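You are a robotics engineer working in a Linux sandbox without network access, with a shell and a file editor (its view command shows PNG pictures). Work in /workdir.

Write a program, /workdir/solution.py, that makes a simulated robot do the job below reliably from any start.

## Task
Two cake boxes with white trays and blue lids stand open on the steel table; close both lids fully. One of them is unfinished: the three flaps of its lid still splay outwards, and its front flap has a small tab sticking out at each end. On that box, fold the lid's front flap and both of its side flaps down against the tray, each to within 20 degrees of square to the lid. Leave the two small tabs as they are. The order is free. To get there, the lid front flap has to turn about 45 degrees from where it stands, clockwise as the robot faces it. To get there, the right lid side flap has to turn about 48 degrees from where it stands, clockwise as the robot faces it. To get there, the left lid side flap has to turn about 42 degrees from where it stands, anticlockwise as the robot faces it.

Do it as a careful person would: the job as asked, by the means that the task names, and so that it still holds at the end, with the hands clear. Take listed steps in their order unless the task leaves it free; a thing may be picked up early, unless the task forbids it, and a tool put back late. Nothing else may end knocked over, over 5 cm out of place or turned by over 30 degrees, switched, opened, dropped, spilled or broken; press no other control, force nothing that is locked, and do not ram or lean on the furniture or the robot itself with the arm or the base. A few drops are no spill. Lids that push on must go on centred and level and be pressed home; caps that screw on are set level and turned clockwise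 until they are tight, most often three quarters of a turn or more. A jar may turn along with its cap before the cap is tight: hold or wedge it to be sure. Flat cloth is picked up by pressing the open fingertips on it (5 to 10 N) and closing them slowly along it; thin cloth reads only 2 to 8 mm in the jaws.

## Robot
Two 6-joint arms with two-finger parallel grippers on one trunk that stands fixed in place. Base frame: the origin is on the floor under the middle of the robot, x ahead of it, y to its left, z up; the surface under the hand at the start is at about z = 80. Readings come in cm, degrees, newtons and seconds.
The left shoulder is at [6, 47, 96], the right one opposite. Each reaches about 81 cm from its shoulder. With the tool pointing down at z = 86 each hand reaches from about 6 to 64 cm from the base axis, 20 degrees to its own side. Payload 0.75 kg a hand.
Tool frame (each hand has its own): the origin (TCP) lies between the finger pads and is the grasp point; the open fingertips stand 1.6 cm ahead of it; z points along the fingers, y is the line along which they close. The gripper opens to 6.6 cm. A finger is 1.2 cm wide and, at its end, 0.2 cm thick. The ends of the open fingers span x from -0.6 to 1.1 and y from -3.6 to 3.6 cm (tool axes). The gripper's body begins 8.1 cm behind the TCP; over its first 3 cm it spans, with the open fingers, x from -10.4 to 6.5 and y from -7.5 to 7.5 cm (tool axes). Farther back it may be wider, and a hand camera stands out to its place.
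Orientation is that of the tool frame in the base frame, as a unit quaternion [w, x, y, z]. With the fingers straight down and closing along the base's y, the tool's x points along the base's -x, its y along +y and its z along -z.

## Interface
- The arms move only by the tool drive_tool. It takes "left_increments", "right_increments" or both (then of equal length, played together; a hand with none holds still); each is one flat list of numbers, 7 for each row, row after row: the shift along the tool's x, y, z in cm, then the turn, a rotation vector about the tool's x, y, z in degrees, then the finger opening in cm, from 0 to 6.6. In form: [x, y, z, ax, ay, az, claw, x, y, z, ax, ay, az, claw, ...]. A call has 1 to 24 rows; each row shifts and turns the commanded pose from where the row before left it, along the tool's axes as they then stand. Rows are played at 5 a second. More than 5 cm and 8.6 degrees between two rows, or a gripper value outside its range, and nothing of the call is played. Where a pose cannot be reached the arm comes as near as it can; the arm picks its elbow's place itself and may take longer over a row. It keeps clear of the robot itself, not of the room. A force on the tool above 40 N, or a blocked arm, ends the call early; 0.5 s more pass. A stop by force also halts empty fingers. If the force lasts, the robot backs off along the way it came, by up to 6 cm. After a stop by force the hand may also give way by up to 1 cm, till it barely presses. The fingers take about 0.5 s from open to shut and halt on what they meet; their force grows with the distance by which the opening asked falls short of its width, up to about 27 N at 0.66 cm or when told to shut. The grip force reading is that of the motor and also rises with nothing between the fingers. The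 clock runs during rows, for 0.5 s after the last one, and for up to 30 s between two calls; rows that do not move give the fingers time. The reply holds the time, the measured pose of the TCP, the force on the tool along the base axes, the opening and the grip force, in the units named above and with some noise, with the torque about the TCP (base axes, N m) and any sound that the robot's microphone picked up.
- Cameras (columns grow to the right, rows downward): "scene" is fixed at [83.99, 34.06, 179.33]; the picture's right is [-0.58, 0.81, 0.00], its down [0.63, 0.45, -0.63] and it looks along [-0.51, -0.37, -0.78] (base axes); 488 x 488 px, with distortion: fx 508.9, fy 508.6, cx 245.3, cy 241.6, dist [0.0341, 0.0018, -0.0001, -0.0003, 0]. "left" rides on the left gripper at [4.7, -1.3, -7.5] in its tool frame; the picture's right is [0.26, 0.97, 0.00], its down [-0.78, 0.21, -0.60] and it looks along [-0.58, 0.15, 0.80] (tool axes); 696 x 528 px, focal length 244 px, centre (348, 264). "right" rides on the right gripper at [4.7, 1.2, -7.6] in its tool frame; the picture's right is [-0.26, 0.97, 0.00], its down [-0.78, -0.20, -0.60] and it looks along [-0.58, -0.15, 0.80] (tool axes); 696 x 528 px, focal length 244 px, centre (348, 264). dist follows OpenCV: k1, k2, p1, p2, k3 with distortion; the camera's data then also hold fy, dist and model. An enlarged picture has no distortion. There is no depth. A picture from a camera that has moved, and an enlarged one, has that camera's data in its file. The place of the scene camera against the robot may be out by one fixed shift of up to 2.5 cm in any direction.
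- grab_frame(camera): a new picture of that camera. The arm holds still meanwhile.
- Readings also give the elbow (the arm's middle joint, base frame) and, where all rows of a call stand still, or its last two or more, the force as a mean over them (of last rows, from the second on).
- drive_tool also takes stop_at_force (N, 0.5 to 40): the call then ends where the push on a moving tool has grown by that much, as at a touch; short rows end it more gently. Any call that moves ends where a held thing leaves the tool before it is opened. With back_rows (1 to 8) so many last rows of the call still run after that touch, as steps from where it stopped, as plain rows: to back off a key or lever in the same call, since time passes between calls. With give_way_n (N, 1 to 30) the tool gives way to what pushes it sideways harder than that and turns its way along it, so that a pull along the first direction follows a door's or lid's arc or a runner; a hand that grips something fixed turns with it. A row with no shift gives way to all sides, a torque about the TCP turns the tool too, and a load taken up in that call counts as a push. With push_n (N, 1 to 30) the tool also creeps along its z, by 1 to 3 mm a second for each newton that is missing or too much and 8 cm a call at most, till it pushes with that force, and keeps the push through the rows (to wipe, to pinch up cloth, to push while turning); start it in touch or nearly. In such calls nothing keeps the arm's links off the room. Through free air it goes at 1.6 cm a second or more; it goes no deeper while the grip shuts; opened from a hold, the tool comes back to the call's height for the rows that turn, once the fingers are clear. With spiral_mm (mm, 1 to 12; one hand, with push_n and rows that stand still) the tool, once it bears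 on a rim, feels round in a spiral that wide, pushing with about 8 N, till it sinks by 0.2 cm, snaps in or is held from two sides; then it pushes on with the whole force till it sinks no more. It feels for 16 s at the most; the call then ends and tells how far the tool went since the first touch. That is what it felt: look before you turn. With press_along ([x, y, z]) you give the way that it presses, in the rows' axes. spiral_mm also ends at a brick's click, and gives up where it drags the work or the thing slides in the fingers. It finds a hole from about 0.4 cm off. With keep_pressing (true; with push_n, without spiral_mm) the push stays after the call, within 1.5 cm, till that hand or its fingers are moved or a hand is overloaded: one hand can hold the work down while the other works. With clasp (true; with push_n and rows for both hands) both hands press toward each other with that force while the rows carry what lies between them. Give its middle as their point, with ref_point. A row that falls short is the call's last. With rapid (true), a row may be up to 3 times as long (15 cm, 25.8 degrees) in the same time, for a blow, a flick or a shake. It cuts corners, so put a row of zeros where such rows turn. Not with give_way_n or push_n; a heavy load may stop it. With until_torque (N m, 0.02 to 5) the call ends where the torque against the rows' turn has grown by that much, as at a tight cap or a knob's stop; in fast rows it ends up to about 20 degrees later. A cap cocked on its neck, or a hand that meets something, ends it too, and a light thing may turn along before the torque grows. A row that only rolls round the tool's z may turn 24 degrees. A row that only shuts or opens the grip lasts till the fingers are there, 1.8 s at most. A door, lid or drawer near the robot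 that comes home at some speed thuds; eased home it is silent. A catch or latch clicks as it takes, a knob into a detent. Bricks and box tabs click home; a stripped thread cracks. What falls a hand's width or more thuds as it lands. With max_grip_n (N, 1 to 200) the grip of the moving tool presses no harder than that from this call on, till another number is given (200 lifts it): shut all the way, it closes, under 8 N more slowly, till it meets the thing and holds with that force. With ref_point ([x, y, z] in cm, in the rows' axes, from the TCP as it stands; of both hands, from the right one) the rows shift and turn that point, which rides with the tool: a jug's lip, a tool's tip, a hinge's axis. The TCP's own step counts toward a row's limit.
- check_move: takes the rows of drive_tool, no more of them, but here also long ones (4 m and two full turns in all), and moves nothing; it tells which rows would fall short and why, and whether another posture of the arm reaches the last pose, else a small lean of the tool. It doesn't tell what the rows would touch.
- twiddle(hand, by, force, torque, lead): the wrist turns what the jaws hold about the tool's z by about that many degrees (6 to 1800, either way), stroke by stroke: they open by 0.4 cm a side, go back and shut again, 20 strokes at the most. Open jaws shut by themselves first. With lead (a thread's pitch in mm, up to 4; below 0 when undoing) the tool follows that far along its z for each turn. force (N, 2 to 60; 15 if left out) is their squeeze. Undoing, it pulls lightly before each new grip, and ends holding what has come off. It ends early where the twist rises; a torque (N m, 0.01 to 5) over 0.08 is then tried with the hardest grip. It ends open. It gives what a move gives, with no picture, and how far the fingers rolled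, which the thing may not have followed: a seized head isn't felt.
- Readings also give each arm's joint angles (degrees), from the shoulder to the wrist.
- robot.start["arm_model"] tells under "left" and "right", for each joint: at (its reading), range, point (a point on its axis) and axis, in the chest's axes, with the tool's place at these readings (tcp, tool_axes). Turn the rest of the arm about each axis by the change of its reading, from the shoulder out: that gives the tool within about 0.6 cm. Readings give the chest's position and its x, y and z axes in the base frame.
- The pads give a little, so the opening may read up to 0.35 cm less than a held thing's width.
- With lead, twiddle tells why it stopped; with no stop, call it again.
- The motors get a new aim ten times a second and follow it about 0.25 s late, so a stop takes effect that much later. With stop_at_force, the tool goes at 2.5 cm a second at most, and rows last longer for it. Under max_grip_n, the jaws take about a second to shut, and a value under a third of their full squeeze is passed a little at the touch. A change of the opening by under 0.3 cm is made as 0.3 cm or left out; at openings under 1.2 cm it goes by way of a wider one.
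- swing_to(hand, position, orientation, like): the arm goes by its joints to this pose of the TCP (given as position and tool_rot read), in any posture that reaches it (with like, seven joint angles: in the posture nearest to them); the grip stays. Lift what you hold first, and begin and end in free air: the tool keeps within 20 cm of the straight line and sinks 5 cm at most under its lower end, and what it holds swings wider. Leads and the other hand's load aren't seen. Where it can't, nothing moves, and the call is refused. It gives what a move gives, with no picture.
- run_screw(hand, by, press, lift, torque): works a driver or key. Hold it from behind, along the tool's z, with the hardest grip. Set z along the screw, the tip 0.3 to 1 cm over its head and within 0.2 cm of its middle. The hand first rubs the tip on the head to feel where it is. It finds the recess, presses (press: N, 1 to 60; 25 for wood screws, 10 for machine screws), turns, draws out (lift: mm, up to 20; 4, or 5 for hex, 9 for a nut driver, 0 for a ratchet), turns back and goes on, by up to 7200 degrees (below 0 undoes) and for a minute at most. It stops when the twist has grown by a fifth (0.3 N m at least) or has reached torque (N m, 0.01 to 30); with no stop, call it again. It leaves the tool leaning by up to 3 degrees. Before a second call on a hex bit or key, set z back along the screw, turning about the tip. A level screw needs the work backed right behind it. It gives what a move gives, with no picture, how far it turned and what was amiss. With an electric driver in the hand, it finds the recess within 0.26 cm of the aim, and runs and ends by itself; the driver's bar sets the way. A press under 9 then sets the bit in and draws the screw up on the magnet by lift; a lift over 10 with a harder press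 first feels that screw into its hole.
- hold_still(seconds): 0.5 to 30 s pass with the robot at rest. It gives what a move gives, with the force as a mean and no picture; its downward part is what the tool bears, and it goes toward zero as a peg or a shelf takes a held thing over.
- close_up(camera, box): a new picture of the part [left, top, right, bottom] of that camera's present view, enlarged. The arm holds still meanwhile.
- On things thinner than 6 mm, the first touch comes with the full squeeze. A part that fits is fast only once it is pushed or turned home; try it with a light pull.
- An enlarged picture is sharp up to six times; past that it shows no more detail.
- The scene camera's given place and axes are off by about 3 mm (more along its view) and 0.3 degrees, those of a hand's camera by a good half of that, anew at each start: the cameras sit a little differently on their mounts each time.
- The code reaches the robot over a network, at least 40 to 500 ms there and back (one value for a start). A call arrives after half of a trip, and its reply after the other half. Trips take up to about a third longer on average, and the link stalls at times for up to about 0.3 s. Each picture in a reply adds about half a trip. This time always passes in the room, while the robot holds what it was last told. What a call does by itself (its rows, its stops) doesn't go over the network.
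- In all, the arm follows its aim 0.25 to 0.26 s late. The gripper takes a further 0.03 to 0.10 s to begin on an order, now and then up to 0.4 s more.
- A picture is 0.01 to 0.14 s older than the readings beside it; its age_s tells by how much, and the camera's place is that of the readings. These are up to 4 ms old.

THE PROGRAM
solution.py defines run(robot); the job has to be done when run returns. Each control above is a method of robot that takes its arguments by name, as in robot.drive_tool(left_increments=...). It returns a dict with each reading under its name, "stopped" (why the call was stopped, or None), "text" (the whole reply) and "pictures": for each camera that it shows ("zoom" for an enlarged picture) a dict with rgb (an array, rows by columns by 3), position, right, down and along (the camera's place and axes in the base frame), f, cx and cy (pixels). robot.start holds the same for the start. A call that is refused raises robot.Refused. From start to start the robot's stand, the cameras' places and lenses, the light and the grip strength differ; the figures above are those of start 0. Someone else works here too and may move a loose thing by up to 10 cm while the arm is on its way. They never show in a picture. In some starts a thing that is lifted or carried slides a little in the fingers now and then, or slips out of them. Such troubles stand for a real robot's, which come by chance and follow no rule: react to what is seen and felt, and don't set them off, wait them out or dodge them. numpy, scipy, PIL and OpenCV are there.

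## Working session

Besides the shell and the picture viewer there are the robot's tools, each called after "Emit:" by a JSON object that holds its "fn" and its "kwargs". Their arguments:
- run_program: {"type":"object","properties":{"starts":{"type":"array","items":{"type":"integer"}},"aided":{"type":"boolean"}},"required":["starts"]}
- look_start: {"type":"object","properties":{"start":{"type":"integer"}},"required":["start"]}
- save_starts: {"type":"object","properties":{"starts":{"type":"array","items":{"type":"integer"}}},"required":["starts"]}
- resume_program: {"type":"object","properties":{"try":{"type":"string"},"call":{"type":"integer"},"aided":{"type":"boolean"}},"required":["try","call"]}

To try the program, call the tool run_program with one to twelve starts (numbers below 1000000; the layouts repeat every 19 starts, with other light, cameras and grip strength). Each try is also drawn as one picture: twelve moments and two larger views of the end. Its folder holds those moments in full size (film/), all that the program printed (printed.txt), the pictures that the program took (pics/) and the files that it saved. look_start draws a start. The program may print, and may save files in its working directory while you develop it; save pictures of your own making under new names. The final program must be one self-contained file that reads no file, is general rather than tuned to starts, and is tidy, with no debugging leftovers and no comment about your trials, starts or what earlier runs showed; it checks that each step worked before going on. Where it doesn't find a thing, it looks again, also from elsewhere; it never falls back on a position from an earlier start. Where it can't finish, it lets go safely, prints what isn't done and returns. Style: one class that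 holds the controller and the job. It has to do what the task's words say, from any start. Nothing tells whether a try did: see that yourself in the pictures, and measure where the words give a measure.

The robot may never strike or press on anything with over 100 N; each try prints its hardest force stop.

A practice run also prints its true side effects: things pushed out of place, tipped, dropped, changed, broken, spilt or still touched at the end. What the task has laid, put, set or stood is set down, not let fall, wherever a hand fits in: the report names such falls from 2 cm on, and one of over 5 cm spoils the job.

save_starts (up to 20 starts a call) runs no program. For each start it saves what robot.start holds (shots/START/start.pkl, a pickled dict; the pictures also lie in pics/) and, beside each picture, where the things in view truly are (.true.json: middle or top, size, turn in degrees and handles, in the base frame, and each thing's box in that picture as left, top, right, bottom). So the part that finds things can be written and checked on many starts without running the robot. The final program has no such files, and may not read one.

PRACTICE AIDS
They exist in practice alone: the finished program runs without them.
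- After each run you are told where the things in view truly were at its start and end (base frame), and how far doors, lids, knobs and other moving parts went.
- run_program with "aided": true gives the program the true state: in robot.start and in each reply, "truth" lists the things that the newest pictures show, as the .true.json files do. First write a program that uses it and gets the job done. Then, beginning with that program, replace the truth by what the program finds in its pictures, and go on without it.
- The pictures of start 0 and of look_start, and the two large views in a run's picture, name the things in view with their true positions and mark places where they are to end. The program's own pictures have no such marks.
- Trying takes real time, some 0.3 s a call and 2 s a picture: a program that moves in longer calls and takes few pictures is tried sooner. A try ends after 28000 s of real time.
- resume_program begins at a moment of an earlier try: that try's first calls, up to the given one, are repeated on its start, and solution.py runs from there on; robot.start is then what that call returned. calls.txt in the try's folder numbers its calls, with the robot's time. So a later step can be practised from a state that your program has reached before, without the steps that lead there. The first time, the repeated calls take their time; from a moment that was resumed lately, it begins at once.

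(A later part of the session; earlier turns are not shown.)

Emit:
{"fn": "run_program", "kwargs": {"starts": [1,2,3,6,7,11], "aided": true}}

```text
start 1: the program ran to its end; ended at 339 s after 203 calls; force stops 0; side effects: none; picture: runs/009_start1/film.png
truly, at the start (base frame, cm): box lid middle [38.0, 24.0, 97.5], turned to 59.6 degrees (shut 0.0, open 110.0); lid middle [53.6, -8.0, 93.8], turned to 53.1 degrees (shut 90.0, open 0.0); lid front flap middle [42.2, -8.0, 99.1], turned to 45.0 degrees (shut 90.0, open 0.0); right lid side flap middle [52.2, -20.7, 92.0], turned to 42.0 degrees (shut 90.0, open 0.0); left lid side flap middle [52.1, 4.4, 91.8], turned to 48.0 degrees (shut 90.0, open 0.0); left lid tab middle [42.1, 5.1, 99.1], turned to 0.0 degrees (shut 90.0, open 0.0); right lid tab middle [42.1, -21.1, 99.1], turned to 0.0 degrees (shut 90.0, open 0.0); front wall flap middle [42.2, -8.0, 83.9], turned to 90.0 degrees (shut 90.0, open 0.0); front left tab middle [45.6, 1.7, 83.9], turned to 90.0 degrees (shut 90.0, open 0.0); cake box middle [36.0, 24.0, 84.0], turned -90.0 degrees; front right tab middle [45.6, -17.7, 83.9], turned to 90.0 degrees (shut 90.0, open 0.0); left wall flap middle [52.0, 1.8, 83.9], turned to 90.0 degrees (shut 90.0, open 0.0); right wall flap middle [52.0, -17.8, 83.9], turned to 90.0 degrees (shut 90.0, open 0.0); half folded box middle [52.0, -8.0, 80.0], turned -90.0 degrees; front right tab middle [53.3, 16.7, 80.0], turned to 0.0 degrees (shut 90.0, open 0.0); front right tab middle [53.4, 17.8, 80.1], turned to 0.0 degrees (shut 90.0, open 0.0)
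truly, at the end (base frame, cm): box lid middle [33.7, 24.0, 86.1], turned to -0.0 degrees (shut 0.0, open 110.0); lid middle [52.0, -8.4, 87.9], turned to 89.9 degrees (shut 90.0, open 0.0); lid front flap middle [41.9, -8.7, 84.4], turned to 87.9 degrees (shut 90.0, open 0.0); right lid side flap middle [52.2, -18.4, 84.5], turned to 92.0 degrees (shut 90.0, open 0.0); left lid side flap middle [51.8, 1.6, 84.5], turned to 91.6 degrees (shut 90.0, open 0.0); left lid tab middle [41.7, 4.4, 84.4], turned to 0.1 degrees (shut 90.0, open 0.0); right lid tab middle [42.2, -21.7, 84.4], turned to 0.1 degrees (shut 90.0, open 0.0); cake box middle [36.0, 24.0, 84.0], turned -90.0 degrees; left wall flap middle [52.0, 1.4, 83.9], turned to 90.0 degrees (shut 90.0, open 0.0); front wall flap middle [42.4, -8.6, 83.9], turned to 90.5 degrees (shut 90.0, open 0.0); right wall flap middle [52.4, -18.2, 83.9], turned to 90.0 degrees (shut 90.0, open 0.0); front right tab middle [53.3, 16.7, 80.0], turned to 0.0 degrees (shut 90.0, open 0.0); front right tab middle [53.4, 17.8, 80.1], turned to 0.0 degrees (shut 90.0, open 0.0); front wall flap middle [53.4, 30.9, 80.1], turned to 0.0 degrees (shut 90.0, open 0.0); back wall flap middle [62.0, -8.2, 84.0], turned to 90.4 degrees (shut 90.0, open 0.0); right wall flap middle [67.1, 16.1, 80.0], turned to 0.0 degrees (shut 90.0, open 0.0)
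truly, parts that move: box lid turns from 0 (shut) to 110 (open) degrees: 59.6 at the start, -0 to 59.6 on the way, -0 at the end; lid turns from 90 (shut) to 0 (open) degrees: 53.1 at the start, 53.1 to 89.9 on the way, 89.9 at the end; lid front flap turns from 90 (shut) to 0 (open) degrees: 45 at the start, 45 to 87.9 on the way, 87.9 at the end; right lid side flap turns from 90 (shut) to 0 (open) degrees: 42 at the start, 42 to 92 on the way, 92 at the end; left lid side flap turns from 90 (shut) to 0 (open) degrees: 48 at the start, 48 to 91.7 on the way, 91.6 at the end; left lid tab turns from 90 (shut) to 0 (open) degrees: 0 at the start, 0 to 0.1 on the way, 0.1 at the end; right lid tab turns from 90 (shut) to 0 (open) degrees: 0 at the start, 0 to 0.1 on the way, 0.1 at the end; front wall flap turns from 90 (shut) to 0 (open) degrees: 90 at the start, 0 to 90 on the way, 0 at the end
1.14 -0.8  60.7  91.6  92.  ] tabs 0.1 0.1 bw 90.4 lw 90.0 r tip [ 39.74 -11.56  83.74] F [ -7.6 -11.4   4.5] err [0.13 0.14 0.15]
fold t=309.8 A[36. 24.  0. -0.] B[52.1  -8.39  1.14 -0.8  64.9  91.6  92.  ] tabs 0.1 0.1 bw 90.4 lw 90.0 r tip [ 40.43 -11.5   83.32] F [ -7.8 -12.    4.5] err [0.1  0.18 0.08]
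push t=311.0 A[36. 24.  0. -0.] B[52.1  -8.39  1.14 -0.8  68.9  91.6  92.  ] tabs 0.1 0.1 bw 90.4 lw 90.0 r tip [ 40.65 -11.56  83.08] F [-8.1 -9.3  4.4] err [-0.    0.11 -0.12]
push t=312.1 A[36. 24.  0. -0.] B[52.1  -8.39  1.14 -0.8  74.5  91.6  92.  ] tabs 0.1 0.1 bw 90.4 lw 90.0 r tip [ 41.07 -11.69  83.06] F [ -9.1 -12.2   3.6] err [ 0.09 -0.03 -0.09]
push t=313.1 A[36. 24.  0. -0.] B[52.1  -8.39  1.14 -0.8  78.7  91.6  92.  ] tabs 0.1 0.1 bw 90.4 lw 90.0 r tip [ 41.37 -11.69  83.1 ] F [ -9.  -11.5   3.8] err [ 0.07 -0.04 -0.01]
push t=314.0 A[36. 24.  0. -0.] B[52.1  -8.39  1.14 -0.8  82.8  91.6  92.  ] tabs 0.1 0.1 bw 90.4 lw 90.0 r tip [ 41.65 -11.64  83.02] F [ -9.7 -10.6   4.6] err [ 0.03  0.01 -0.04]
push t=315.0 A[36. 24.  0. -0.] B[52.1  -8.39  1.14 -0.8  87.8  91.6  92.  ] tabs 0.1 0.1 bw 90.4 lw 90.0 r tip [ 42.03 -11.64  83.  ] F [ -9.4 -11.3   4.6] err [ 0.09  0.01 -0.02]
out t=316.4 A[36. 24.  0. -0.] B[52.1  -8.39  1.14 -0.8  87.9  91.6  92.  ] tabs 0.1 0.1 bw 90.4 lw 90.0 r tip [ 39.11 -12.    82.32] F [ 8.7 14.2 -9.7] err [-0.03 -0.29 -0.66]
hold3 t=318.3 A[36. 24.  0. -0.] B[52.1  -8.39  1.14 -0.8  87.9  91.6  92.  ] tabs 0.1 0.1 bw 90.4 lw 90.0 l tip [51.96 -2.62 88.92] F [ 2.8 -0.8  7.4] err [ 0.19 -0.19  0.92]
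off t=319.9 A[36. 24.  0. -0.] B[52.1  -8.39  1.14 -0.8  87.9  91.6  92.  ] tabs 0.1 0.1 bw 90.4 lw 90.0 l tip [51.84 -2.21 93.13] F [ 0.4 -1.7 -7.7] err [ 0.08  0.21 -0.87]
   choose right n 95 cost 0.00 room 24.18 own 0.00 dir [ 0.4   0.41 -0.82] roll 0.0 tip [ 35.01 -25.13 111.01] q [ 32.37 -21.83 106.98   8.99  60.97  -8.29]
   travel right ends [ 7.08 24.18] lack 0.00 best 0 of 290
   choose left n 50 cost 0.00 room 23.01 own 0.00 dir [ 0.34 -0.46 -0.82] roll 0.0 tip [ 37.63  10.26 110.99] q [47.69  0.75 84.17  4.05 60.34 -3.34]
   travel left ends [ 5.19 23.01] lack 0.00 best 0 of 281
look front t=327.1 A[36. 24.  0. -0.] B[52.1  -8.39  1.14 -0.8  87.9  91.6  92.  ] tabs 0.1 0.1 bw 90.4 lw 90.0
end t=327.1 A[36. 24.  0. -0.] B[52.1  -8.39  1.14 -0.8  87.9  91.6  92.  ] tabs 0.1 0.1 bw 90.4 lw 90.0
.
.
.
.
.
.
.
.
.
.
.
.
.
.
.
.
.
.
.
.
.
.
.
.
.
.
.
.
.
.
.
.
.
.
.
.
.
.
.
.
.
.
.
.
.
.
.
.
.
.
.
.
.
.
.
.
.
.
.
.

start 2: the program ran to its end; ended at 305 s after 207 calls; force stops 0; side effects: none; picture: runs/009_start2/film.png
truly, at the start (base frame, cm): box lid middle [38.0, 29.0, 97.5], turned to 59.6 degrees (shut 0.0, open 110.0); lid middle [53.6, -3.0, 93.8], turned to 53.1 degrees (shut 90.0, open 0.0); lid front flap middle [42.2, -3.0, 99.1], turned to 45.0 degrees (shut 90.0, open 0.0); right lid side flap middle [52.2, -15.7, 92.0], turned to 42.0 degrees (shut 90.0, open 0.0); left lid side flap middle [52.1, 9.4, 91.8], turned to 48.0 degrees (shut 90.0, open 0.0); right lid tab middle [42.1, -16.1, 99.1], turned to 0.0 degrees (shut 90.0, open 0.0); left lid tab middle [42.1, 10.1, 99.1], turned to 0.0 degrees (shut 90.0, open 0.0); front wall flap middle [42.2, -3.0, 83.9], turned to 90.0 degrees (shut 90.0, open 0.0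); front right tab middle [45.6, -12.7, 83.9], turned to 90.0 degrees (shut 90.0, open 0.0); front left tab middle [45.6, 6.7, 83.9], turned to 90.0 degrees (shut 90.0, open 0.0); cake box middle [36.0, 29.0, 84.0], turned -90.0 degrees; right wall flap middle [52.0, -12.8, 83.9], turned to 90.0 degrees (shut 90.0, open 0.0); left wall flap middle [52.0, 6.8, 83.9], turned to 90.0 degrees (shut 90.0, open 0.0); half folded box middle [52.0, -3.0, 80.0], turned -90.0 degrees; front right tab middle [53.3, 21.7, 80.0], turned to 0.0 degrees (shut 90.0, open 0.0); front right tab middle [53.4, 22.8, 80.1], turned to 0.0 degrees (shut 90.0, open 0.0)
truly, at the end (base frame, cm): box lid middle [33.7, 29.0, 86.1], turned to -0.0 degrees (shut 0.0, open 110.0); lid middle [52.5, -3.5, 87.9], turned to 90.1 degrees (shut 90.0, open 0.0); lid front flap middle [42.6, -3.5, 84.4], turned to 90.1 degrees (shut 90.0, open 0.0); right lid side flap middle [52.6, -13.4, 84.5], turned to 92.0 degrees (shut 90.0, open 0.0); left lid side flap middle [52.4, 6.5, 84.5], turned to 92.0 degrees (shut 90.0, open 0.0); right lid tab middle [42.7, -16.6, 84.4], turned to 0.1 degrees (shut 90.0, open 0.0); left lid tab middle [42.5, 9.5, 84.4], turned to 0.1 degrees (shut 90.0, open 0.0); cake box middle [36.1, 29.0, 84.0], turned -90.0 degrees; left wall flap middle [52.6, 6.3, 83.9], turned to 90.0 degrees (shut 90.0, open 0.0); front wall flap middle [42.9, -3.5, 83.9], turned to 90.6 degrees (shut 90.0, open 0.0); right wall flap middle [52.8, -13.3, 83.9], turned to 90.0 degrees (shut 90.0, open 0.0); front right tab middle [53.3, 21.7, 80.0], turned to 0.0 degrees (shut 90.0, open 0.0); front right tab middle [53.4, 22.8, 80.1], turned to 0.0 degrees (shut 90.0, open 0.0); front wall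 flap middle [53.4, 35.9, 80.1], turned to 0.0 degrees (shut 90.0, open 0.0); back wall flap middle [62.5, -3.4, 84.0], turned to 90.2 degrees (shut 90.0, open 0.0)
truly, parts that move: box lid turns from 0 (shut) to 110 (open) degrees: 59.6 at the start, -0 to 59.6 on the way, -0 at the end; lid turns from 90 (shut) to 0 (open) degrees: 53.1 at the start, 53.1 to 90.1 on the way, 90.1 at the end; lid front flap turns from 90 (shut) to 0 (open) degrees: 45 at the start, 45 to 90.1 on the way, 90.1 at the end; right lid side flap turns from 90 (shut) to 0 (open) degrees: 42 at the start, 42 to 92 on the way, 92 at the end; left lid side flap turns from 90 (shut) to 0 (open) degrees: 48 at the start, 48 to 92 on the way, 92 at the end; right lid tab turns from 90 (shut) to 0 (open) degrees: 0 at the start, 0 to 0.1 on the way, 0.1 at the end; left lid tab turns from 90 (shut) to 0 (open) degrees: 0 at the start, 0 to 0.1 on the way, 0.1 at the end; front wall flap turns from 90 (shut) to 0 (open) degrees: 90 at the start, 0 to 90 on the way, 0 at the end
  ] tabs 0.1 0.1 bw 90.2 lw 90.0 r tip [40.13 -6.42 83.53] F [ -7.3 -12.3   3.8] err [0.01 0.2  0.09]
fold t=278.5 A[36.1 29.   0.  -0. ] B[52.7  -3.52  0.14 -1.   73.4  92.   92.  ] tabs 0.1 0.1 bw 90.2 lw 90.0 r tip [40.66 -6.54 83.03] F [ -8.1 -11.1   4.4] err [-0.05  0.08 -0.14]
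push t=279.5 A[36.1 29.   0.  -0. ] B[52.7  -3.52  0.14 -1.   77.6  92.   92.  ] tabs 0.1 0.1 bw 90.2 lw 90.0 r tip [41.04 -6.72 83.09] F [ -7.6 -11.    3.8] err [ 0.01 -0.12 -0.04]
push t=280.5 A[36.1 29.   0.  -0. ] B[52.7  -3.52  0.14 -1.   80.7  92.   92.  ] tabs 0.1 0.1 bw 90.2 lw 90.0 r tip [41.3  -6.78 83.08] F [ -8.3 -12.6   4.2] err [-0.05 -0.18 -0.  ]
push t=281.5 A[36.1 29.   0.  -0. ] B[52.7  -3.52  0.14 -1.   84.6  92.   92.  ] tabs 0.1 0.1 bw 90.2 lw 90.0 r tip [41.6  -6.77 83.01] F [ -8.4 -11.2   2.9] err [-0.07 -0.18 -0.03]
push t=282.5 A[36.1 29.   0.  -0. ] B[52.7  -3.52  0.14 -1.   88.9  92.   92.  ] tabs 0.1 0.1 bw 90.2 lw 90.0 r tip [41.97 -6.75 83.01] F [ -8.6 -11.6   4. ] err [-0.02 -0.15  0.01]
push t=283.5 A[36.1 29.   0.  -0. ] B[52.7  -3.52  0.14 -1.   90.1  92.   92.  ] tabs 0.1 0.1 bw 90.2 lw 90.0 r tip [42.11 -6.71 82.92] F [ -9.6 -12.9   3.6] err [-0.21 -0.11 -0.03]
out t=284.7 A[36.1 29.   0.  -0. ] B[52.7  -3.57  0.43 -1.   90.1  92.   92.  ] tabs 0.1 0.1 bw 90.2 lw 90.0 r tip [39.53 -7.28 82.29] F [ 7.5 12.4 -8.1] err [ 0.01 -0.65 -0.61]
hold3 t=286.5 A[36.1 29.   0.  -0. ] B[52.7  -3.52  0.14 -1.   90.1  92.   92.  ] tabs 0.1 0.1 bw 90.2 lw 90.0 l tip [55.63  2.23 88.29] F [ 0.5 -0.9  7.2] err [ 0.39 -0.3   0.29]
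off t=287.9 A[36.1 29.   0.  -0. ] B[52.7  -3.5   0.57 -1.   90.1  92.   92.  ] tabs 0.1 0.1 bw 90.2 lw 90.0 l tip [54.94  2.96 91.89] F [ 0.7 -0.4 -7.5] err [-0.3   0.43 -2.11]
   choose right n 78 cost 0.00 room 24.12 own 0.00 dir [ 0.4   0.41 -0.82] roll 0.0 tip [ 35.82 -20.26 110.99] q [ 40.24 -15.23 101.24   3.56  59.18  -3.22]
   travel right ends [ 7.   24.12] lack 0.00 best 0 of 290
   choose left n 60 cost 0.00 room 23.04 own 0.00 dir [ 0.33 -0.47 -0.82] roll 0.0 tip [ 38.25  15.16 111.01] q [40.99 -4.96 90.72  8.82 60.31 -7.45]
   travel left ends [ 4.13 23.04] lack 0.00 best 0 of 283
look front t=294.0 A[36.1 29.   0.  -0. ] B[52.7  -3.5   0.57 -1.   90.1  92.   92.  ] tabs 0.1 0.1 bw 90.2 lw 90.0
end t=294.0 A[36.1 29.   0.  -0. ] B[52.7  -3.5   0.57 -1.   90.1  92.   92.  ] tabs 0.1 0.1 bw 90.2 lw 90.0
.
.
.
.
.
.
.
.
.
.
.
.
.
.
.
.
.
.
.
.
.
.
.
.
.
.
.
.
.
.
.
.
.
.
.
.
.
.
.
.
.
.
.
.
.
.
.
.
.
.
.
.
.
.
.
.
.
.
.
.

start 3: the program crashed; ended at 272 s after 185 calls; force stops 0; side effects: none; picture: runs/009_start3/film.png
truly, at the start (base frame, cm): box lid middle [43.0, 19.0, 97.5], turned to 59.6 degrees (shut 0.0, open 110.0); lid middle [58.6, -13.0, 93.8], turned to 53.1 degrees (shut 90.0, open 0.0); lid front flap middle [47.2, -13.0, 99.1], turned to 45.0 degrees (shut 90.0, open 0.0); right lid side flap middle [57.2, -25.7, 92.0], turned to 42.0 degrees (shut 90.0, open 0.0); left lid side flap middle [57.1, -0.6, 91.8], turned to 48.0 degrees (shut 90.0, open 0.0); left lid tab middle [47.1, 0.1, 99.1], turned to 0.0 degrees (shut 90.0, open 0.0); right lid tab middle [47.1, -26.1, 99.1], turned to 0.0 degrees (shut 90.0, open 0.0); cake box middle [41.0, 19.0, 84.0], turned -90.0 degrees; front wall flap middle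 [47.2, -13.0, 83.9], turned to 90.0 degrees (shut 90.0, open 0.0); front left tab middle [50.6, -3.3, 83.9], turned to 90.0 degrees (shut 90.0, open 0.0); front right tab middle [50.6, -22.7, 83.9], turned to 90.0 degrees (shut 90.0, open 0.0); left wall flap middle [57.0, -3.2, 83.9], turned to 90.0 degrees (shut 90.0, open 0.0); right wall flap middle [57.0, -22.8, 83.9], turned to 90.0 degrees (shut 90.0, open 0.0)
truly, at the end (base frame, cm): box lid middle [38.7, 19.0, 86.1], turned to -0.0 degrees (shut 0.0, open 110.0); lid middle [57.4, -13.0, 87.9], turned to 90.0 degrees (shut 90.0, open 0.0); lid front flap middle [45.9, -12.9, 84.8], turned to 61.5 degrees (shut 90.0, open 0.0); right lid side flap middle [57.3, -23.0, 84.5], turned to 92.0 degrees (shut 90.0, open 0.0); left lid side flap middle [57.6, -3.0, 84.5], turned to 92.0 degrees (shut 90.0, open 0.0); left lid tab middle [46.0, 0.2, 84.8], turned to 0.1 degrees (shut 90.0, open 0.0); right lid tab middle [45.7, -25.9, 84.8], turned to 0.1 degrees (shut 90.0, open 0.0); cake box middle [41.0, 19.0, 84.0], turned -90.0 degrees; left wall flap middle [57.8, -3.2, 83.9], turned to 90.0 degrees (shut 90.0, open 0.0); right wall flap middle [57.5, -22.8, 83.9], turned to 90.0 degrees (shut 90.0, open 0.0); front right tab middle [58.3, 11.7, 80.0], turned to 0.0 degrees (shut 90.0, open 0.0); front right tab middle [58.4, 12.8, 80.1], turned to 0.0 degrees (shut 90.0, open 0.0); front wall flap middle [58.4, 25.9, 80.1], turned to 0.0 degrees (shut 90.0, open 0.0); back wall flap middle [67.4, -13.2, 84.0], turned to 90.4 degrees (shut 90.0, open 0.0)
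truly, parts that move: box lid turns from 0 (shut) to 110 (open) degrees: 59.6 at the start, -0 to 59.6 on the way, -0 at the end; lid turns from 90 (shut) to 0 (open) degrees: 53.1 at the start, 53.1 to 90 on the way, 90 at the end; lid front flap turns from 90 (shut) to 0 (open) degrees: 45 at the start, 45 to 61.5 on the way, 61.5 at the end; right lid side flap turns from 90 (shut) to 0 (open) degrees: 42 at the start, 42 to 92 on the way, 92 at the end; left lid side flap turns from 90 (shut) to 0 (open) degrees: 48 at the start, 48 to 92 on the way, 92 at the end; left lid tab turns from 90 (shut) to 0 (open) degrees: 0 at the start, 0 to 0.1 on the way, 0.1 at the end; right lid tab turns from 90 (shut) to 0 (open) degrees: 0 at the start, 0 to 0.1 on the way, 0.1 at the end; front wall flap turns from 90 (shut) to 0 (open) degrees: 90 at the start, 0 to 90 on the way, 0 at the end
44.76 -15.83  83.68] F [-9.2 -8.9  2.9] err [ 0.06  0.09 -0.07]
out t=261.3 A[41. 19.  0. -0.] B[ 57.6  -13.08  -0.71  -0.9   61.5   92.    92.  ] tabs 0.1 0.1 bw 90.4 lw 90.0 r tip [ 42.83 -16.3   83.95] F [11.3 11.6 -5.9] err [-0.03 -0.41 -0.59]
hold3 t=263.2 A[41. 19.  0. -0.] B[ 57.6  -13.08  -0.71  -0.9   61.5   92.    92.  ] tabs 0.1 0.1 bw 90.4 lw 90.0 l tip [51.63 -6.93 89.45] F [ 3.9 -4.   9.5] err [0.15 0.08 1.45]
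off t=264.6 A[41. 19.  0. -0.] B[ 57.6  -13.08  -0.71  -0.9   61.5   92.    92.  ] tabs 0.1 0.1 bw 90.4 lw 90.0 l tip [51.31 -6.65 92.72] F [-0.4  0.3 -7.6] err [-0.17  0.35 -1.28]
   choose right n 88 cost 0.00 room 24.09 own 0.00 dir [ 0.41  0.4  -0.82] roll 0.0 tip [ 38.28 -28.6  111.05] q [ 22.67 -19.63 105.06  13.81  62.25 -12.52]
   travel right ends [ 4.65 24.09] lack 0.00 best 0 of 291
   choose left n 31 cost 0.00 room 22.88 own 0.00 dir [ 0.32 -0.47 -0.82] roll 0.0 tip [ 42.13   6.25 111.  ] q [46.33 13.19 67.72  5.94 64.62 -4.34]
   travel left ends [ 4.94 22.88] lack 0.00 best 0 of 262
look front- t=271.0 A[41. 19.  0. -0.] B[ 57.6  -13.08  -0.71  -0.9   61.5   92.    92.  ] tabs 0.1 0.1 bw 90.4 lw 90.0
   choose right n 340 cost 0.82 room 2.67 own 0.00 dir [ 0.65 -0.01 -0.76] roll 0.0 tip [42.62 -9.89 91.91] q [ 58.65  22.03  94.28 -46.04  50.72  47.05]
   choose left n 8 cost 15.20 room -2.78 own 0.73 dir [ 0.53 -0.55 -0.64] roll 0.0 tip [57.48 -7.08 88.  ] q [46.41 58.13 41.42 -0.   30.5  -0.04]
Traceback (most recent call last):
  File "solution.py", line 482, in run
    BoxCloser(robot).run()
    ~~~~~~~~~~~~~~~~~~~~^^
  File "solution.py", line 471, in run
    self.fold(hand, FLAPS[name], end)
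    ~~~~~~~~~^^^^^^^^^^^^^^^^^^^^^^^^
  File "solution.py", line 426, in fold
    hold = self.plan_hold(holder, np.r_[path[[0, 1, -3, -1]], self.read_joints(hand)[None]])
  File "solution.py", line 394, in plan_hold
    return self.choose(hand, tips, self.pointing(hand, tips[:, -1], tilt, swing), 0 * tilt, cost, SPLAYED, [box] * 3, others)
           ~~~~~~~~~~~^^^^^^^^^^^^^^^^^^^^^^^^^^^^^^^^^^^^^^^^^^^^^^^^^^^^^^^^^^^^^^^^^^^^^^^^^^^^^^^^^^^^^^^^^^^^^^^^^^^^^^^
  File "solution.py", line 307, in choose
    raise Trouble(f"there is no room for the {hand} hand")
<run_path>.Trouble: there is no room for the left hand

start 6: the program ran to its end; ended at 321 s after 207 calls; force stops 0; side effects: none; picture: runs/009_start6/film.png
truly, at the start (base frame, cm): box lid middle [43.0, 19.0, 97.5], turned to 59.6 degrees (shut 0.0, open 110.0); lid middle [58.6, -13.0, 93.8], turned to 53.1 degrees (shut 90.0, open 0.0); lid front flap middle [47.2, -13.0, 99.1], turned to 45.0 degrees (shut 90.0, open 0.0); right lid side flap middle [57.2, -25.7, 92.0], turned to 42.0 degrees (shut 90.0, open 0.0); left lid side flap middle [57.1, -0.6, 91.8], turned to 48.0 degrees (shut 90.0, open 0.0); right lid tab middle [47.1, -26.1, 99.1], turned to 0.0 degrees (shut 90.0, open 0.0); left lid tab middle [47.1, 0.1, 99.1], turned to 0.0 degrees (shut 90.0, open 0.0); front wall flap middle [47.2, -13.0, 83.9], turned to 90.0 degrees (shut 90.0, open 0.0); cake box middle [41.0, 19.0, 84.0], turned -90.0 degrees; front right tab middle [50.6, -22.7, 83.9], turned to 90.0 degrees (shut 90.0, open 0.0); right wall flap middle [57.0, -22.8, 83.9], turned to 90.0 degrees (shut 90.0, open 0.0); left wall flap middle [57.0, -3.2, 83.9], turned to 90.0 degrees (shut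 90.0, open 0.0); half folded box middle [57.0, -13.0, 80.0], turned -90.0 degrees
truly, at the end (base frame, cm): box lid middle [38.7, 19.0, 86.1], turned to -0.0 degrees (shut 0.0, open 110.0); lid middle [57.3, -12.7, 87.9], turned to 90.0 degrees (shut 90.0, open 0.0); lid front flap middle [46.8, -12.7, 84.4], turned to 80.9 degrees (shut 90.0, open 0.0); right lid side flap middle [57.3, -22.8, 84.5], turned to 91.0 degrees (shut 90.0, open 0.0); left lid side flap middle [57.3, -2.4, 84.5], turned to 87.0 degrees (shut 90.0, open 0.0); left lid tab middle [46.8, 0.4, 84.4], turned to 0.1 degrees (shut 90.0, open 0.0); right lid tab middle [46.8, -25.8, 84.4], turned to 0.1 degrees (shut 90.0, open 0.0); cake box middle [41.0, 19.0, 84.0], turned -90.0 degrees; front right tab middle [58.4, 12.8, 80.1], turned to 0.0 degrees (shut 90.0, open 0.0); front right tab middle [58.3, 11.7, 80.0], turned to 0.0 degrees (shut 90.0, open 0.0); front right tab middle [58.4, 13.6, 80.1], turned to 0.0 degrees (shut 90.0, open 0.0); right wall flap middle [57.5, -22.5, 83.9], turned to 90.0 degrees (shut 90.0, open 0.0); front wall flap middle [58.4, 24.8, 80.0], turned to 0.0 degrees (shut 90.0, open 0.0); front wall flap middle [58.4, 25.9, 80.1], turned to 0.0 degrees (shut 90.0, open 0.0); back wall flap middle [67.3, -12.7, 84.0], turned to 90.3 degrees (shut 90.0, open 0.0); right wall flap middle [72.1, 12.2, 80.1], turned to -0.0 degrees (shut 90.0, open 0.0)
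truly, parts that move: box lid turns from 0 (shut) to 110 (open) degrees: 59.6 at the start, -0 to 59.6 on the way, -0 at the end; lid turns from 90 (shut) to 0 (open) degrees: 53.1 at the start, 53.1 to 90 on the way, 90 at the end; lid front flap turns from 90 (shut) to 0 (open) degrees: 45 at the start, 45 to 80.9 on the way, 80.9 at the end; right lid side flap turns from 90 (shut) to 0 (open) degrees: 42 at the start, 42 to 91 on the way, 91 at the end; left lid side flap turns from 90 (shut) to 0 (open) degrees: 48 at the start, 48 to 87 on the way, 87 at the end; right lid tab turns from 90 (shut) to 0 (open) degrees: 0 at the start, 0 to 0.1 on the way, 0.1 at the end; left lid tab turns from 90 (shut) to 0 (open) degrees: 0 at the start, 0 to 0.1 on the way, 0.1 at the end; front wall flap turns from 90 (shut) to 0 (open) degrees: 90 at the start, 0 to 90 on the way, 0 at the end
.61  84.03] F [-10.4  -9.8   4.3] err [ 0.15  0.09 -0.02]
fold t=292.2 A[41. 19.  0. -0.] B[ 57.4 -12.7   0.   -0.9  52.8  87.   91. ] tabs 0.1 0.1 bw 90.3 r tip [ 44.89 -15.67  83.73] F [-10.  -9.   5.] err [0.06 0.03 0.16]
fold t=293.2 A[41. 19.  0. -0.] B[ 57.4 -12.7   0.   -0.9  62.6  87.   91. ] tabs 0.1 0.1 bw 90.3 r tip [ 45.61 -15.58  83.25] F [-10.4 -10.4   3.7] err [0.03 0.12 0.05]
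push t=294.3 A[41. 19.  0. -0.] B[ 57.4 -12.7   0.   -0.9  65.6  87.   91. ] tabs 0.1 0.1 bw 90.3 r tip [ 45.83 -15.59  83.17] F [-9.8 -9.7  4. ] err [-0.06  0.1   0.01]
push t=295.4 A[41. 19.  0. -0.] B[ 57.4 -12.7   0.   -0.9  69.7  87.   91. ] tabs 0.1 0.1 bw 90.3 r tip [ 46.26 -15.63  83.23] F [-12.2  -9.7   3.8] err [0.05 0.06 0.11]
push t=296.5 A[41. 19.  0. -0.] B[ 57.4 -12.7   0.   -0.9  73.5  87.   91. ] tabs 0.1 0.1 bw 90.3 r tip [ 46.59 -15.68  83.27] F [-11.1 -10.3   4. ] err [0.06 0.01 0.2 ]
push t=297.5 A[41. 19.  0. -0.] B[ 57.4 -12.7   0.   -0.9  76.4  87.   91. ] tabs 0.1 0.1 bw 90.3 r tip [ 46.84 -15.58  83.21] F [-11.8 -12.    3.4] err [-0.01  0.11  0.19]
push t=298.6 A[41. 19.  0. -0.] B[ 57.4 -12.7   0.   -0.9  80.8  87.   91. ] tabs 0.1 0.1 bw 90.3 r tip [ 47.18 -15.69  83.13] F [ -9.6 -10.1   4.1] err [0.   0.01 0.15]
out t=299.9 A[41. 19.  0. -0.] B[ 57.4 -12.7   0.   -0.9  80.9  87.   91. ] tabs 0.1 0.1 bw 90.3 r tip [ 44.29 -15.98  82.66] F [11.2 12.4 -6.4] err [-0.08 -0.28 -0.28]
hold3 t=301.6 A[41. 19.  0. -0.] B[ 57.4 -12.7   0.   -0.9  80.9  87.   91. ] tabs 0.1 0.1 bw 90.3 l tip [54.48 -6.83 88.01] F [-4.7  3.7  7.7] err [ 0.28 -0.13  0.01]
off t=303.3 A[41. 19.  0. -0.] B[ 57.4 -12.7   0.   -0.9  80.9  87.   91. ] tabs 0.1 0.1 bw 90.3 l tip [53.62 -5.48 92.44] F [ 23.9 -19.6  -2.8] err [-0.58  1.22 -1.56]
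   choose right n 84 cost 0.00 room 24.46 own 0.00 dir [ 0.41  0.41 -0.82] roll 0.0 tip [ 39.35 -28.5  111.06] q [ 21.72 -17.59 103.28  14.83  62.41 -13.28]
   travel right ends [ 6.46 24.46] lack 0.00 best 0 of 289
   choose left n 30 cost 0.00 room 22.88 own 0.00 dir [ 0.33 -0.47 -0.82] roll 0.0 tip [ 42.82   6.32 111.  ] q [45.78 14.08 66.45  5.82 64.99 -4.2 ]
   travel left ends [ 4.4  22.88] lack 0.00 best 0 of 263
look front t=309.6 A[41. 19.  0. -0.] B[ 57.4 -12.7   0.   -0.9  80.9  87.   91. ] tabs 0.1 0.1 bw 90.3
end t=309.6 A[41. 19.  0. -0.] B[ 57.4 -12.7   0.   -0.9  80.9  87.   91. ] tabs 0.1 0.1 bw 90.3
.
.
.
.
.
.
.
.
.
.
.
.
.
.
.
.
.
.
.
.
.
.
.
.
.
.
.
.
.
.
.
.
.
.
.
.
.
.
.
.
.
.
.
.
.
.
.
.
.
.
.
.
.
.
.
.
.
.
.
.

start 7: the program ran to its end; ended at 306 s after 204 calls; force stops 0; side effects: none; picture: runs/009_start7/film.png
truly, at the start (base frame, cm): box lid middle [38.0, 24.0, 97.5], turned to 59.6 degrees (shut 0.0, open 110.0); lid middle [53.6, -8.0, 93.8], turned to 53.1 degrees (shut 90.0, open 0.0); lid front flap middle [42.2, -8.0, 99.1], turned to 45.0 degrees (shut 90.0, open 0.0); right lid side flap middle [52.2, -20.7, 92.0], turned to 42.0 degrees (shut 90.0, open 0.0); left lid side flap middle [52.1, 4.4, 91.8], turned to 48.0 degrees (shut 90.0, open 0.0); left lid tab middle [42.1, 5.1, 99.1], turned to 0.0 degrees (shut 90.0, open 0.0); right lid tab middle [42.1, -21.1, 99.1], turned to 0.0 degrees (shut 90.0, open 0.0); cake box middle [36.0, 24.0, 84.0], turned -90.0 degrees; front wall flap middle [42.2, -8.0, 83.9], turned to 90.0 degrees (shut 90.0, open 0.0); front right tab middle [45.6, -17.7, 83.9], turned to 90.0 degrees (shut 90.0, open 0.0); left wall flap middle [52.0, 1.8, 83.9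], turned to 90.0 degrees (shut 90.0, open 0.0); right wall flap middle [52.0, -17.8, 83.9], turned to 90.0 degrees (shut 90.0, open 0.0); front right tab middle [53.3, 16.7, 80.0], turned to 0.0 degrees (shut 90.0, open 0.0); front right tab middle [53.4, 17.8, 80.1], turned to 0.0 degrees (shut 90.0, open 0.0); half folded box middle [52.0, -8.0, 80.0], turned -90.0 degrees
truly, at the end (base frame, cm): box lid middle [33.7, 24.0, 86.1], turned to -0.0 degrees (shut 0.0, open 110.0); lid middle [52.1, -7.9, 87.9], turned to 89.8 degrees (shut 90.0, open 0.0); lid front flap middle [41.5, -7.9, 84.5], turned to 78.6 degrees (shut 90.0, open 0.0); right lid side flap middle [52.1, -17.9, 84.5], turned to 92.0 degrees (shut 90.0, open 0.0); left lid side flap middle [52.1, 2.3, 84.5], turned to 89.2 degrees (shut 90.0, open 0.0); left lid tab middle [41.5, 5.2, 84.4], turned to 0.1 degrees (shut 90.0, open 0.0); right lid tab middle [41.5, -21.0, 84.4], turned to 0.1 degrees (shut 90.0, open 0.0); cake box middle [36.0, 24.0, 84.0], turned -90.0 degrees; left wall flap middle [52.3, 1.9, 83.9], turned to 90.0 degrees (shut 90.0, open 0.0); right wall flap middle [52.4, -17.7, 83.9], turned to 90.0 degrees (shut 90.0, open 0.0); front right tab middle [53.3, 16.7, 80.0], turned to 0.0 degrees (shut 90.0, open 0.0); front right tab middle [53.4, 17.8, 80.1], turned to 0.0 degrees (shut 90.0, open 0.0); front right tab middle [53.4, 18.6, 80.1], turned to 0.0 degrees (shut 90.0, open 0.0); front wall flap middle [53.4, 30.9, 80.1], turned to 0.0 degrees (shut 90.0, open 0.0); back wall flap middle [62.1, -7.9, 84.0], turned to 90.5 degrees (shut 90.0, open 0.0)
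truly, parts that move: box lid turns from 0 (shut) to 110 (open) degrees: 59.6 at the start, -0 to 59.6 on the way, -0 at the end; lid turns from 90 (shut) to 0 (open) degrees: 53.1 at the start, 53.1 to 89.8 on the way, 89.8 at the end; lid front flap turns from 90 (shut) to 0 (open) degrees: 45 at the start, 45 to 78.6 on the way, 78.6 at the end; right lid side flap turns from 90 (shut) to 0 (open) degrees: 42 at the start, 42 to 92 on the way, 92 at the end; left lid side flap turns from 90 (shut) to 0 (open) degrees: 48 at the start, 48 to 89.2 on the way, 89.2 at the end; left lid tab turns from 90 (shut) to 0 (open) degrees: 0 at the start, 0 to 0.1 on the way, 0.1 at the end; right lid tab turns from 90 (shut) to 0 (open) degrees: 0 at the start, 0 to 0.1 on the way, 0.1 at the end; front wall flap turns from 90 (shut) to 0 (open) degrees: 90 at the start, 0 to 90 on the way, 0 at the end
F [-6.8 -9.3  4.4] err [0.09 0.13 0.14]
fold t=277.5 A[36. 24. -0. -0.] B[52.3 -7.9  0.  -0.7 50.3 89.2 92. ] tabs 0.1 0.1 bw 90.6 lw 90.0 r tip [ 39.68 -10.75  83.79] F [ -7.9 -11.4   3.8] err [0.14 0.15 0.1 ]
fold t=278.5 A[36. 24. -0. -0.] B[52.3 -7.9  0.  -0.7 59.6 89.2 92. ] tabs 0.1 0.1 bw 90.6 lw 90.0 r tip [ 40.38 -10.78  83.32] F [ -8.8 -11.3   4.4] err [0.02 0.12 0.04]
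push t=279.5 A[36. 24. -0. -0.] B[52.3 -7.9  0.  -0.7 62.2 89.2 92. ] tabs 0.1 0.1 bw 90.6 lw 90.0 r tip [ 40.59 -10.82  83.23] F [ -8.8 -11.    4. ] err [-0.08  0.08 -0.01]
push t=280.6 A[36. 24. -0. -0.] B[52.3 -7.9  0.  -0.7 66.4 89.2 92. ] tabs 0.1 0.1 bw 90.5 lw 90.0 r tip [ 40.97 -10.85  83.17] F [ -8.3 -12.8   3.5] err [-0.03  0.04 -0.02]
push t=281.6 A[36. 24. -0. -0.] B[52.3 -7.9  0.  -0.7 70.7 89.2 92. ] tabs 0.1 0.1 bw 90.5 lw 90.0 r tip [ 41.37 -10.93  83.21] F [-10.2 -13.3   4.3] err [ 0.05 -0.04  0.07]
push t=282.4 A[36. 24. -0. -0.] B[52.3 -7.9  0.  -0.7 74.5 89.2 92. ] tabs 0.1 0.1 bw 90.5 lw 90.0 r tip [ 41.68 -10.92  83.2 ] F [-10.1 -12.1   4.9] err [ 0.04 -0.03  0.1 ]
push t=283.4 A[36. 24. -0. -0.] B[52.3 -7.9  0.  -0.7 78.5 89.2 92. ] tabs 0.1 0.1 bw 90.5 lw 90.0 r tip [ 42.04 -10.87  83.19] F [-7.4 -8.7  4.8] err [0.08 0.03 0.13]
out t=284.7 A[36. 24. -0. -0.] B[52.3 -7.9  0.  -0.7 78.6 89.2 92. ] tabs 0.1 0.1 bw 90.5 lw 90.0 r tip [ 39.22 -11.33  82.51] F [ 8.1 12.9 -7.2] err [ 0.06 -0.43 -0.51]
hold3 t=286.3 A[36. 24. -0. -0.] B[52.3 -7.9  0.  -0.7 78.6 89.2 92. ] tabs 0.1 0.1 bw 90.5 lw 90.0 l tip [55.19 -2.38 87.54] F [-2.   1.2  8.3] err [ 0.19 -0.48 -0.46]
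off t=287.9 A[36. 24.  0. -0.] B[52.3 -7.9  0.  -0.7 78.6 89.2 92. ] tabs 0.1 0.1 bw 90.5 lw 90.0 l tip [54.75 -1.69 92.59] F [ 0.3 -1.3 -7.8] err [-0.25  0.21 -1.41]
   choose right n 92 cost 0.00 room 24.25 own 0.00 dir [ 0.41  0.41 -0.82] roll 0.0 tip [ 34.52 -24.25 111.  ] q [ 35.35 -21.81 107.02   6.35  60.38  -5.87]
   travel right ends [ 7.33 24.25] lack 0.00 best 0 of 290
   choose left n 53 cost 0.00 room 22.89 own 0.00 dir [ 0.33 -0.47 -0.82] roll 0.0 tip [ 37.62  11.15 111.  ] q [46.37 -0.5  85.67  5.68 60.3  -4.7 ]
   travel left ends [ 4.61 22.89] lack 0.00 best 0 of 280
look front t=294.9 A[36. 24.  0. -0.] B[52.3 -7.9  0.  -0.7 78.6 89.2 92. ] tabs 0.1 0.1 bw 90.5 lw 90.0
end t=294.9 A[36. 24.  0. -0.] B[52.3 -7.9  0.  -0.7 78.6 89.2 92. ] tabs 0.1 0.1 bw 90.5 lw 90.0
.
.
.
.
.
.
.
.
.
.
.
.
.
.
.
.
.
.
.
.
.
.
.
.
.
.
.
.
.
.
.
.
.
.
.
.
.
.
.
.
.
.
.
.
.
.
.
.
.
.
.
.
.
.
.
.
.
.
.
.

start 11: the program ran to its end; ended at 359 s after 210 calls; force stops 0; side effects: none; picture: runs/009_start11/film.png
truly, at the start (base frame, cm): box lid middle [38.0, 29.0, 97.5], turned to 59.6 degrees (shut 0.0, open 110.0); lid middle [53.6, -3.0, 93.8], turned to 53.1 degrees (shut 90.0, open 0.0); lid front flap middle [42.2, -3.0, 99.1], turned to 45.0 degrees (shut 90.0, open 0.0); right lid side flap middle [52.2, -15.7, 92.0], turned to 42.0 degrees (shut 90.0, open 0.0); left lid side flap middle [52.1, 9.4, 91.8], turned to 48.0 degrees (shut 90.0, open 0.0); left lid tab middle [42.1, 10.1, 99.1], turned to 0.0 degrees (shut 90.0, open 0.0); right lid tab middle [42.1, -16.1, 99.1], turned to 0.0 degrees (shut 90.0, open 0.0); front wall flap middle [42.2, -3.0, 83.9], turned to 90.0 degrees (shut 90.0, open 0.0); cake box middle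 [36.0, 29.0, 84.0], turned -90.0 degrees; front right tab middle [45.6, -12.7, 83.9], turned to 90.0 degrees (shut 90.0, open 0.0); front left tab middle [45.6, 6.7, 83.9], turned to 90.0 degrees (shut 90.0, open 0.0); left wall flap middle [52.0, 6.8, 83.9], turned to 90.0 degrees (shut 90.0, open 0.0); right wall flap middle [52.0, -12.8, 83.9], turned to 90.0 degrees (shut 90.0, open 0.0); front right tab middle [53.3, 21.7, 80.0], turned to 0.0 degrees (shut 90.0, open 0.0); front right tab middle [53.4, 22.8, 80.1], turned to 0.0 degrees (shut 90.0, open 0.0); half folded box middle [52.0, -3.0, 80.0], turned -90.0 degrees
truly, at the end (base frame, cm): box lid middle [33.7, 29.0, 86.1], turned to -0.0 degrees (shut 0.0, open 110.0); lid middle [52.1, -3.0, 87.9], turned to 90.0 degrees (shut 90.0, open 0.0); lid front flap middle [42.2, -3.1, 84.4], turned to 90.1 degrees (shut 90.0, open 0.0); right lid side flap middle [52.1, -13.1, 84.5], turned to 89.6 degrees (shut 90.0, open 0.0); left lid side flap middle [52.0, 7.0, 84.5], turned to 92.0 degrees (shut 90.0, open 0.0); right lid tab middle [42.3, -16.1, 84.4], turned to 0.1 degrees (shut 90.0, open 0.0); left lid tab middle [42.1, 10.0, 84.4], turned to 0.1 degrees (shut 90.0, open 0.0); cake box middle [36.0, 29.0, 84.0], turned -90.0 degrees; front wall flap middle [42.5, -3.1, 83.9], turned to 90.6 degrees (shut 90.0, open 0.0); left wall flap middle [52.2, 6.8, 83.9], turned to 90.0 degrees (shut 90.0, open 0.0); front right tab middle [53.3, 21.7, 80.0], turned to 0.0 degrees (shut 90.0, open 0.0); front right tab middle [53.4, 22.8, 80.1], turned to 0.0 degrees (shut 90.0, open 0.0); front wall flap middle [53.4, 35.9, 80.1], turned to 0.0 degrees (shut 90.0, open 0.0); back wall flap middle [62.1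, -2.9, 84.0], turned to 90.3 degrees (shut 90.0, open 0.0)
truly, parts that move: box lid turns from 0 (shut) to 110 (open) degrees: 59.6 at the start, -0 to 59.6 on the way, -0 at the end; lid turns from 90 (shut) to 0 (open) degrees: 53.1 at the start, 53.1 to 90 on the way, 90 at the end; lid front flap turns from 90 (shut) to 0 (open) degrees: 45 at the start, 45 to 90.1 on the way, 90.1 at the end; right lid side flap turns from 90 (shut) to 0 (open) degrees: 42 at the start, 42 to 89.6 on the way, 89.6 at the end; left lid side flap turns from 90 (shut) to 0 (open) degrees: 48 at the start, 48 to 92 on the way, 92 at the end; left lid tab turns from 90 (shut) to 0 (open) degrees: 0 at the start, 0 to 0.1 on the way, 0.1 at the end; right lid tab turns from 90 (shut) to 0 (open) degrees: 0 at the start, 0 to 0.1 on the way, 0.1 at the end; front wall flap turns from 90 (shut) to 0 (open) degrees: 90 at the start, 0 to 90 on the way, 0 at the end
0.] B[51.8  -3.08 -0.14 -0.9  77.6  92.   89.6 ] tabs 0.1 0.1 bw 90.4 lw 90.0 r tip [39.7   0.2  83.95] F [ -8.1 -17.2   2. ] err [-0.03  0.24  0.64]
fold t=327.5 A[36. 29.  0. -0.] B[51.8  -3.08 -0.14 -0.9  83.4  92.   89.6 ] tabs 0.1 0.1 bw 90.4 lw 90.0 r tip [40.14  0.05 83.44] F [ -7.9 -16.3   2.9] err [0.16 0.1  0.23]
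push t=328.7 A[36. 29.  0. -0.] B[51.8  -3.08 -0.14 -0.9  85.1  92.   89.6 ] tabs 0.1 0.1 bw 90.4 lw 90.0 r tip [40.23  0.01 82.96] F [-0.5  3.5  5.6] err [-0.07  0.05 -0.2 ]
push t=329.9 A[36. 29.  0. -0.] B[51.8  -3.03 -0.43 -0.9  88.5  92.   89.6 ] tabs 0.1 0.1 bw 90.4 lw 90.0 r tip [40.55 -0.   83.02] F [ -8.7 -15.8   3.2] err [-0.07  0.04 -0.1 ]
   TXT heard: thud
push t=331.2 A[36. 29.  0. -0.] B[51.9  -3.03 -0.43 -0.9  90.1  92.   89.6 ] tabs 0.1 0.1 bw 90.4 lw 90.0 r tip [40.73  0.02 82.98] F [-10.2 -15.2   3.3] err [-0.21  0.06 -0.1 ]
push t=332.5 A[36. 29.  0. -0.] B[52.   -3.   -0.57 -0.9  90.1  92.   89.6 ] tabs 0.1 0.1 bw 90.3 lw 90.0 r tip [40.93  0.32 82.91] F [-7.2 -6.6  3.5] err [-0.34  0.36 -0.12]
push t=333.9 A[36. 29.  0. -0.] B[52.2  -3.08 -0.14 -0.9  90.1  92.   89.6 ] tabs 0.1 0.1 bw 90.3 lw 90.0 r tip [41.13  0.39 82.9 ] F [-10.3 -10.8   2.9] err [-0.46  0.44 -0.08]
out t=335.3 A[36. 29.  0. -0.] B[52.4 -3.1  0.  -0.9 90.1 92.  89.6] tabs 0.1 0.1 bw 90.3 lw 90.0 r tip [38.84 -0.38 82.27] F [ 8.2 16.9 -7.7] err [ 0.06 -0.33 -0.67]
hold3 t=337.1 A[36. 29.  0. -0.] B[52.3 -3.1  0.  -0.9 90.1 92.  89.6] tabs 0.1 0.1 bw 90.3 lw 90.0 l tip [55.07 -0.32 87.96] F [-1.3  1.8  5.1] err [ 0.46 -0.24 -0.04]
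off t=338.9 A[36. 29.  0. -0.] B[52.2  -3.    0.57 -0.9  90.1  92.   89.6 ] tabs 0.1 0.1 bw 90.3 lw 90.0 l tip [53.95  0.52 90.98] F [-0.5 -0.4 -8.5] err [-0.66  0.6  -3.02]
   choose right n 78 cost 0.00 room 23.42 own 0.00 dir [ 0.4   0.41 -0.82] roll 0.0 tip [ 35.36 -19.81 110.99] q [ 41.59 -15.35 101.33   2.65  59.16  -2.41]
   travel right ends [ 7.31 23.42] lack 0.00 best 0 of 291
   choose left n 62 cost 0.00 room 22.97 own 0.00 dir [ 0.33 -0.47 -0.82] roll 0.0 tip [ 37.75  15.66 111.01] q [40.94 -6.32 92.2   8.86 60.22 -7.55]
   travel left ends [ 3.1  22.97] lack 0.00 best 0 of 283
look front t=346.3 A[36. 29.  0. -0.] B[52.2  -3.    0.57 -0.9  90.1  92.   89.6 ] tabs 0.1 0.1 bw 90.3 lw 90.0
end t=346.3 A[36. 29.  0. -0.] B[52.2  -3.    0.57 -0.9  90.1  92.   89.6 ] tabs 0.1 0.1 bw 90.3 lw 90.0
.
.
.
.
.
.
.
.
.
.
.
.
.
.
.
.
.
.
.
.
.
.
.
.
.
.
.
.
.
.
.
.
.
.
.
.
.
.
.
.
.
.
.
.
.
.
.
.
.
.
.
.
.
.
.
.
.
.
.
.
```

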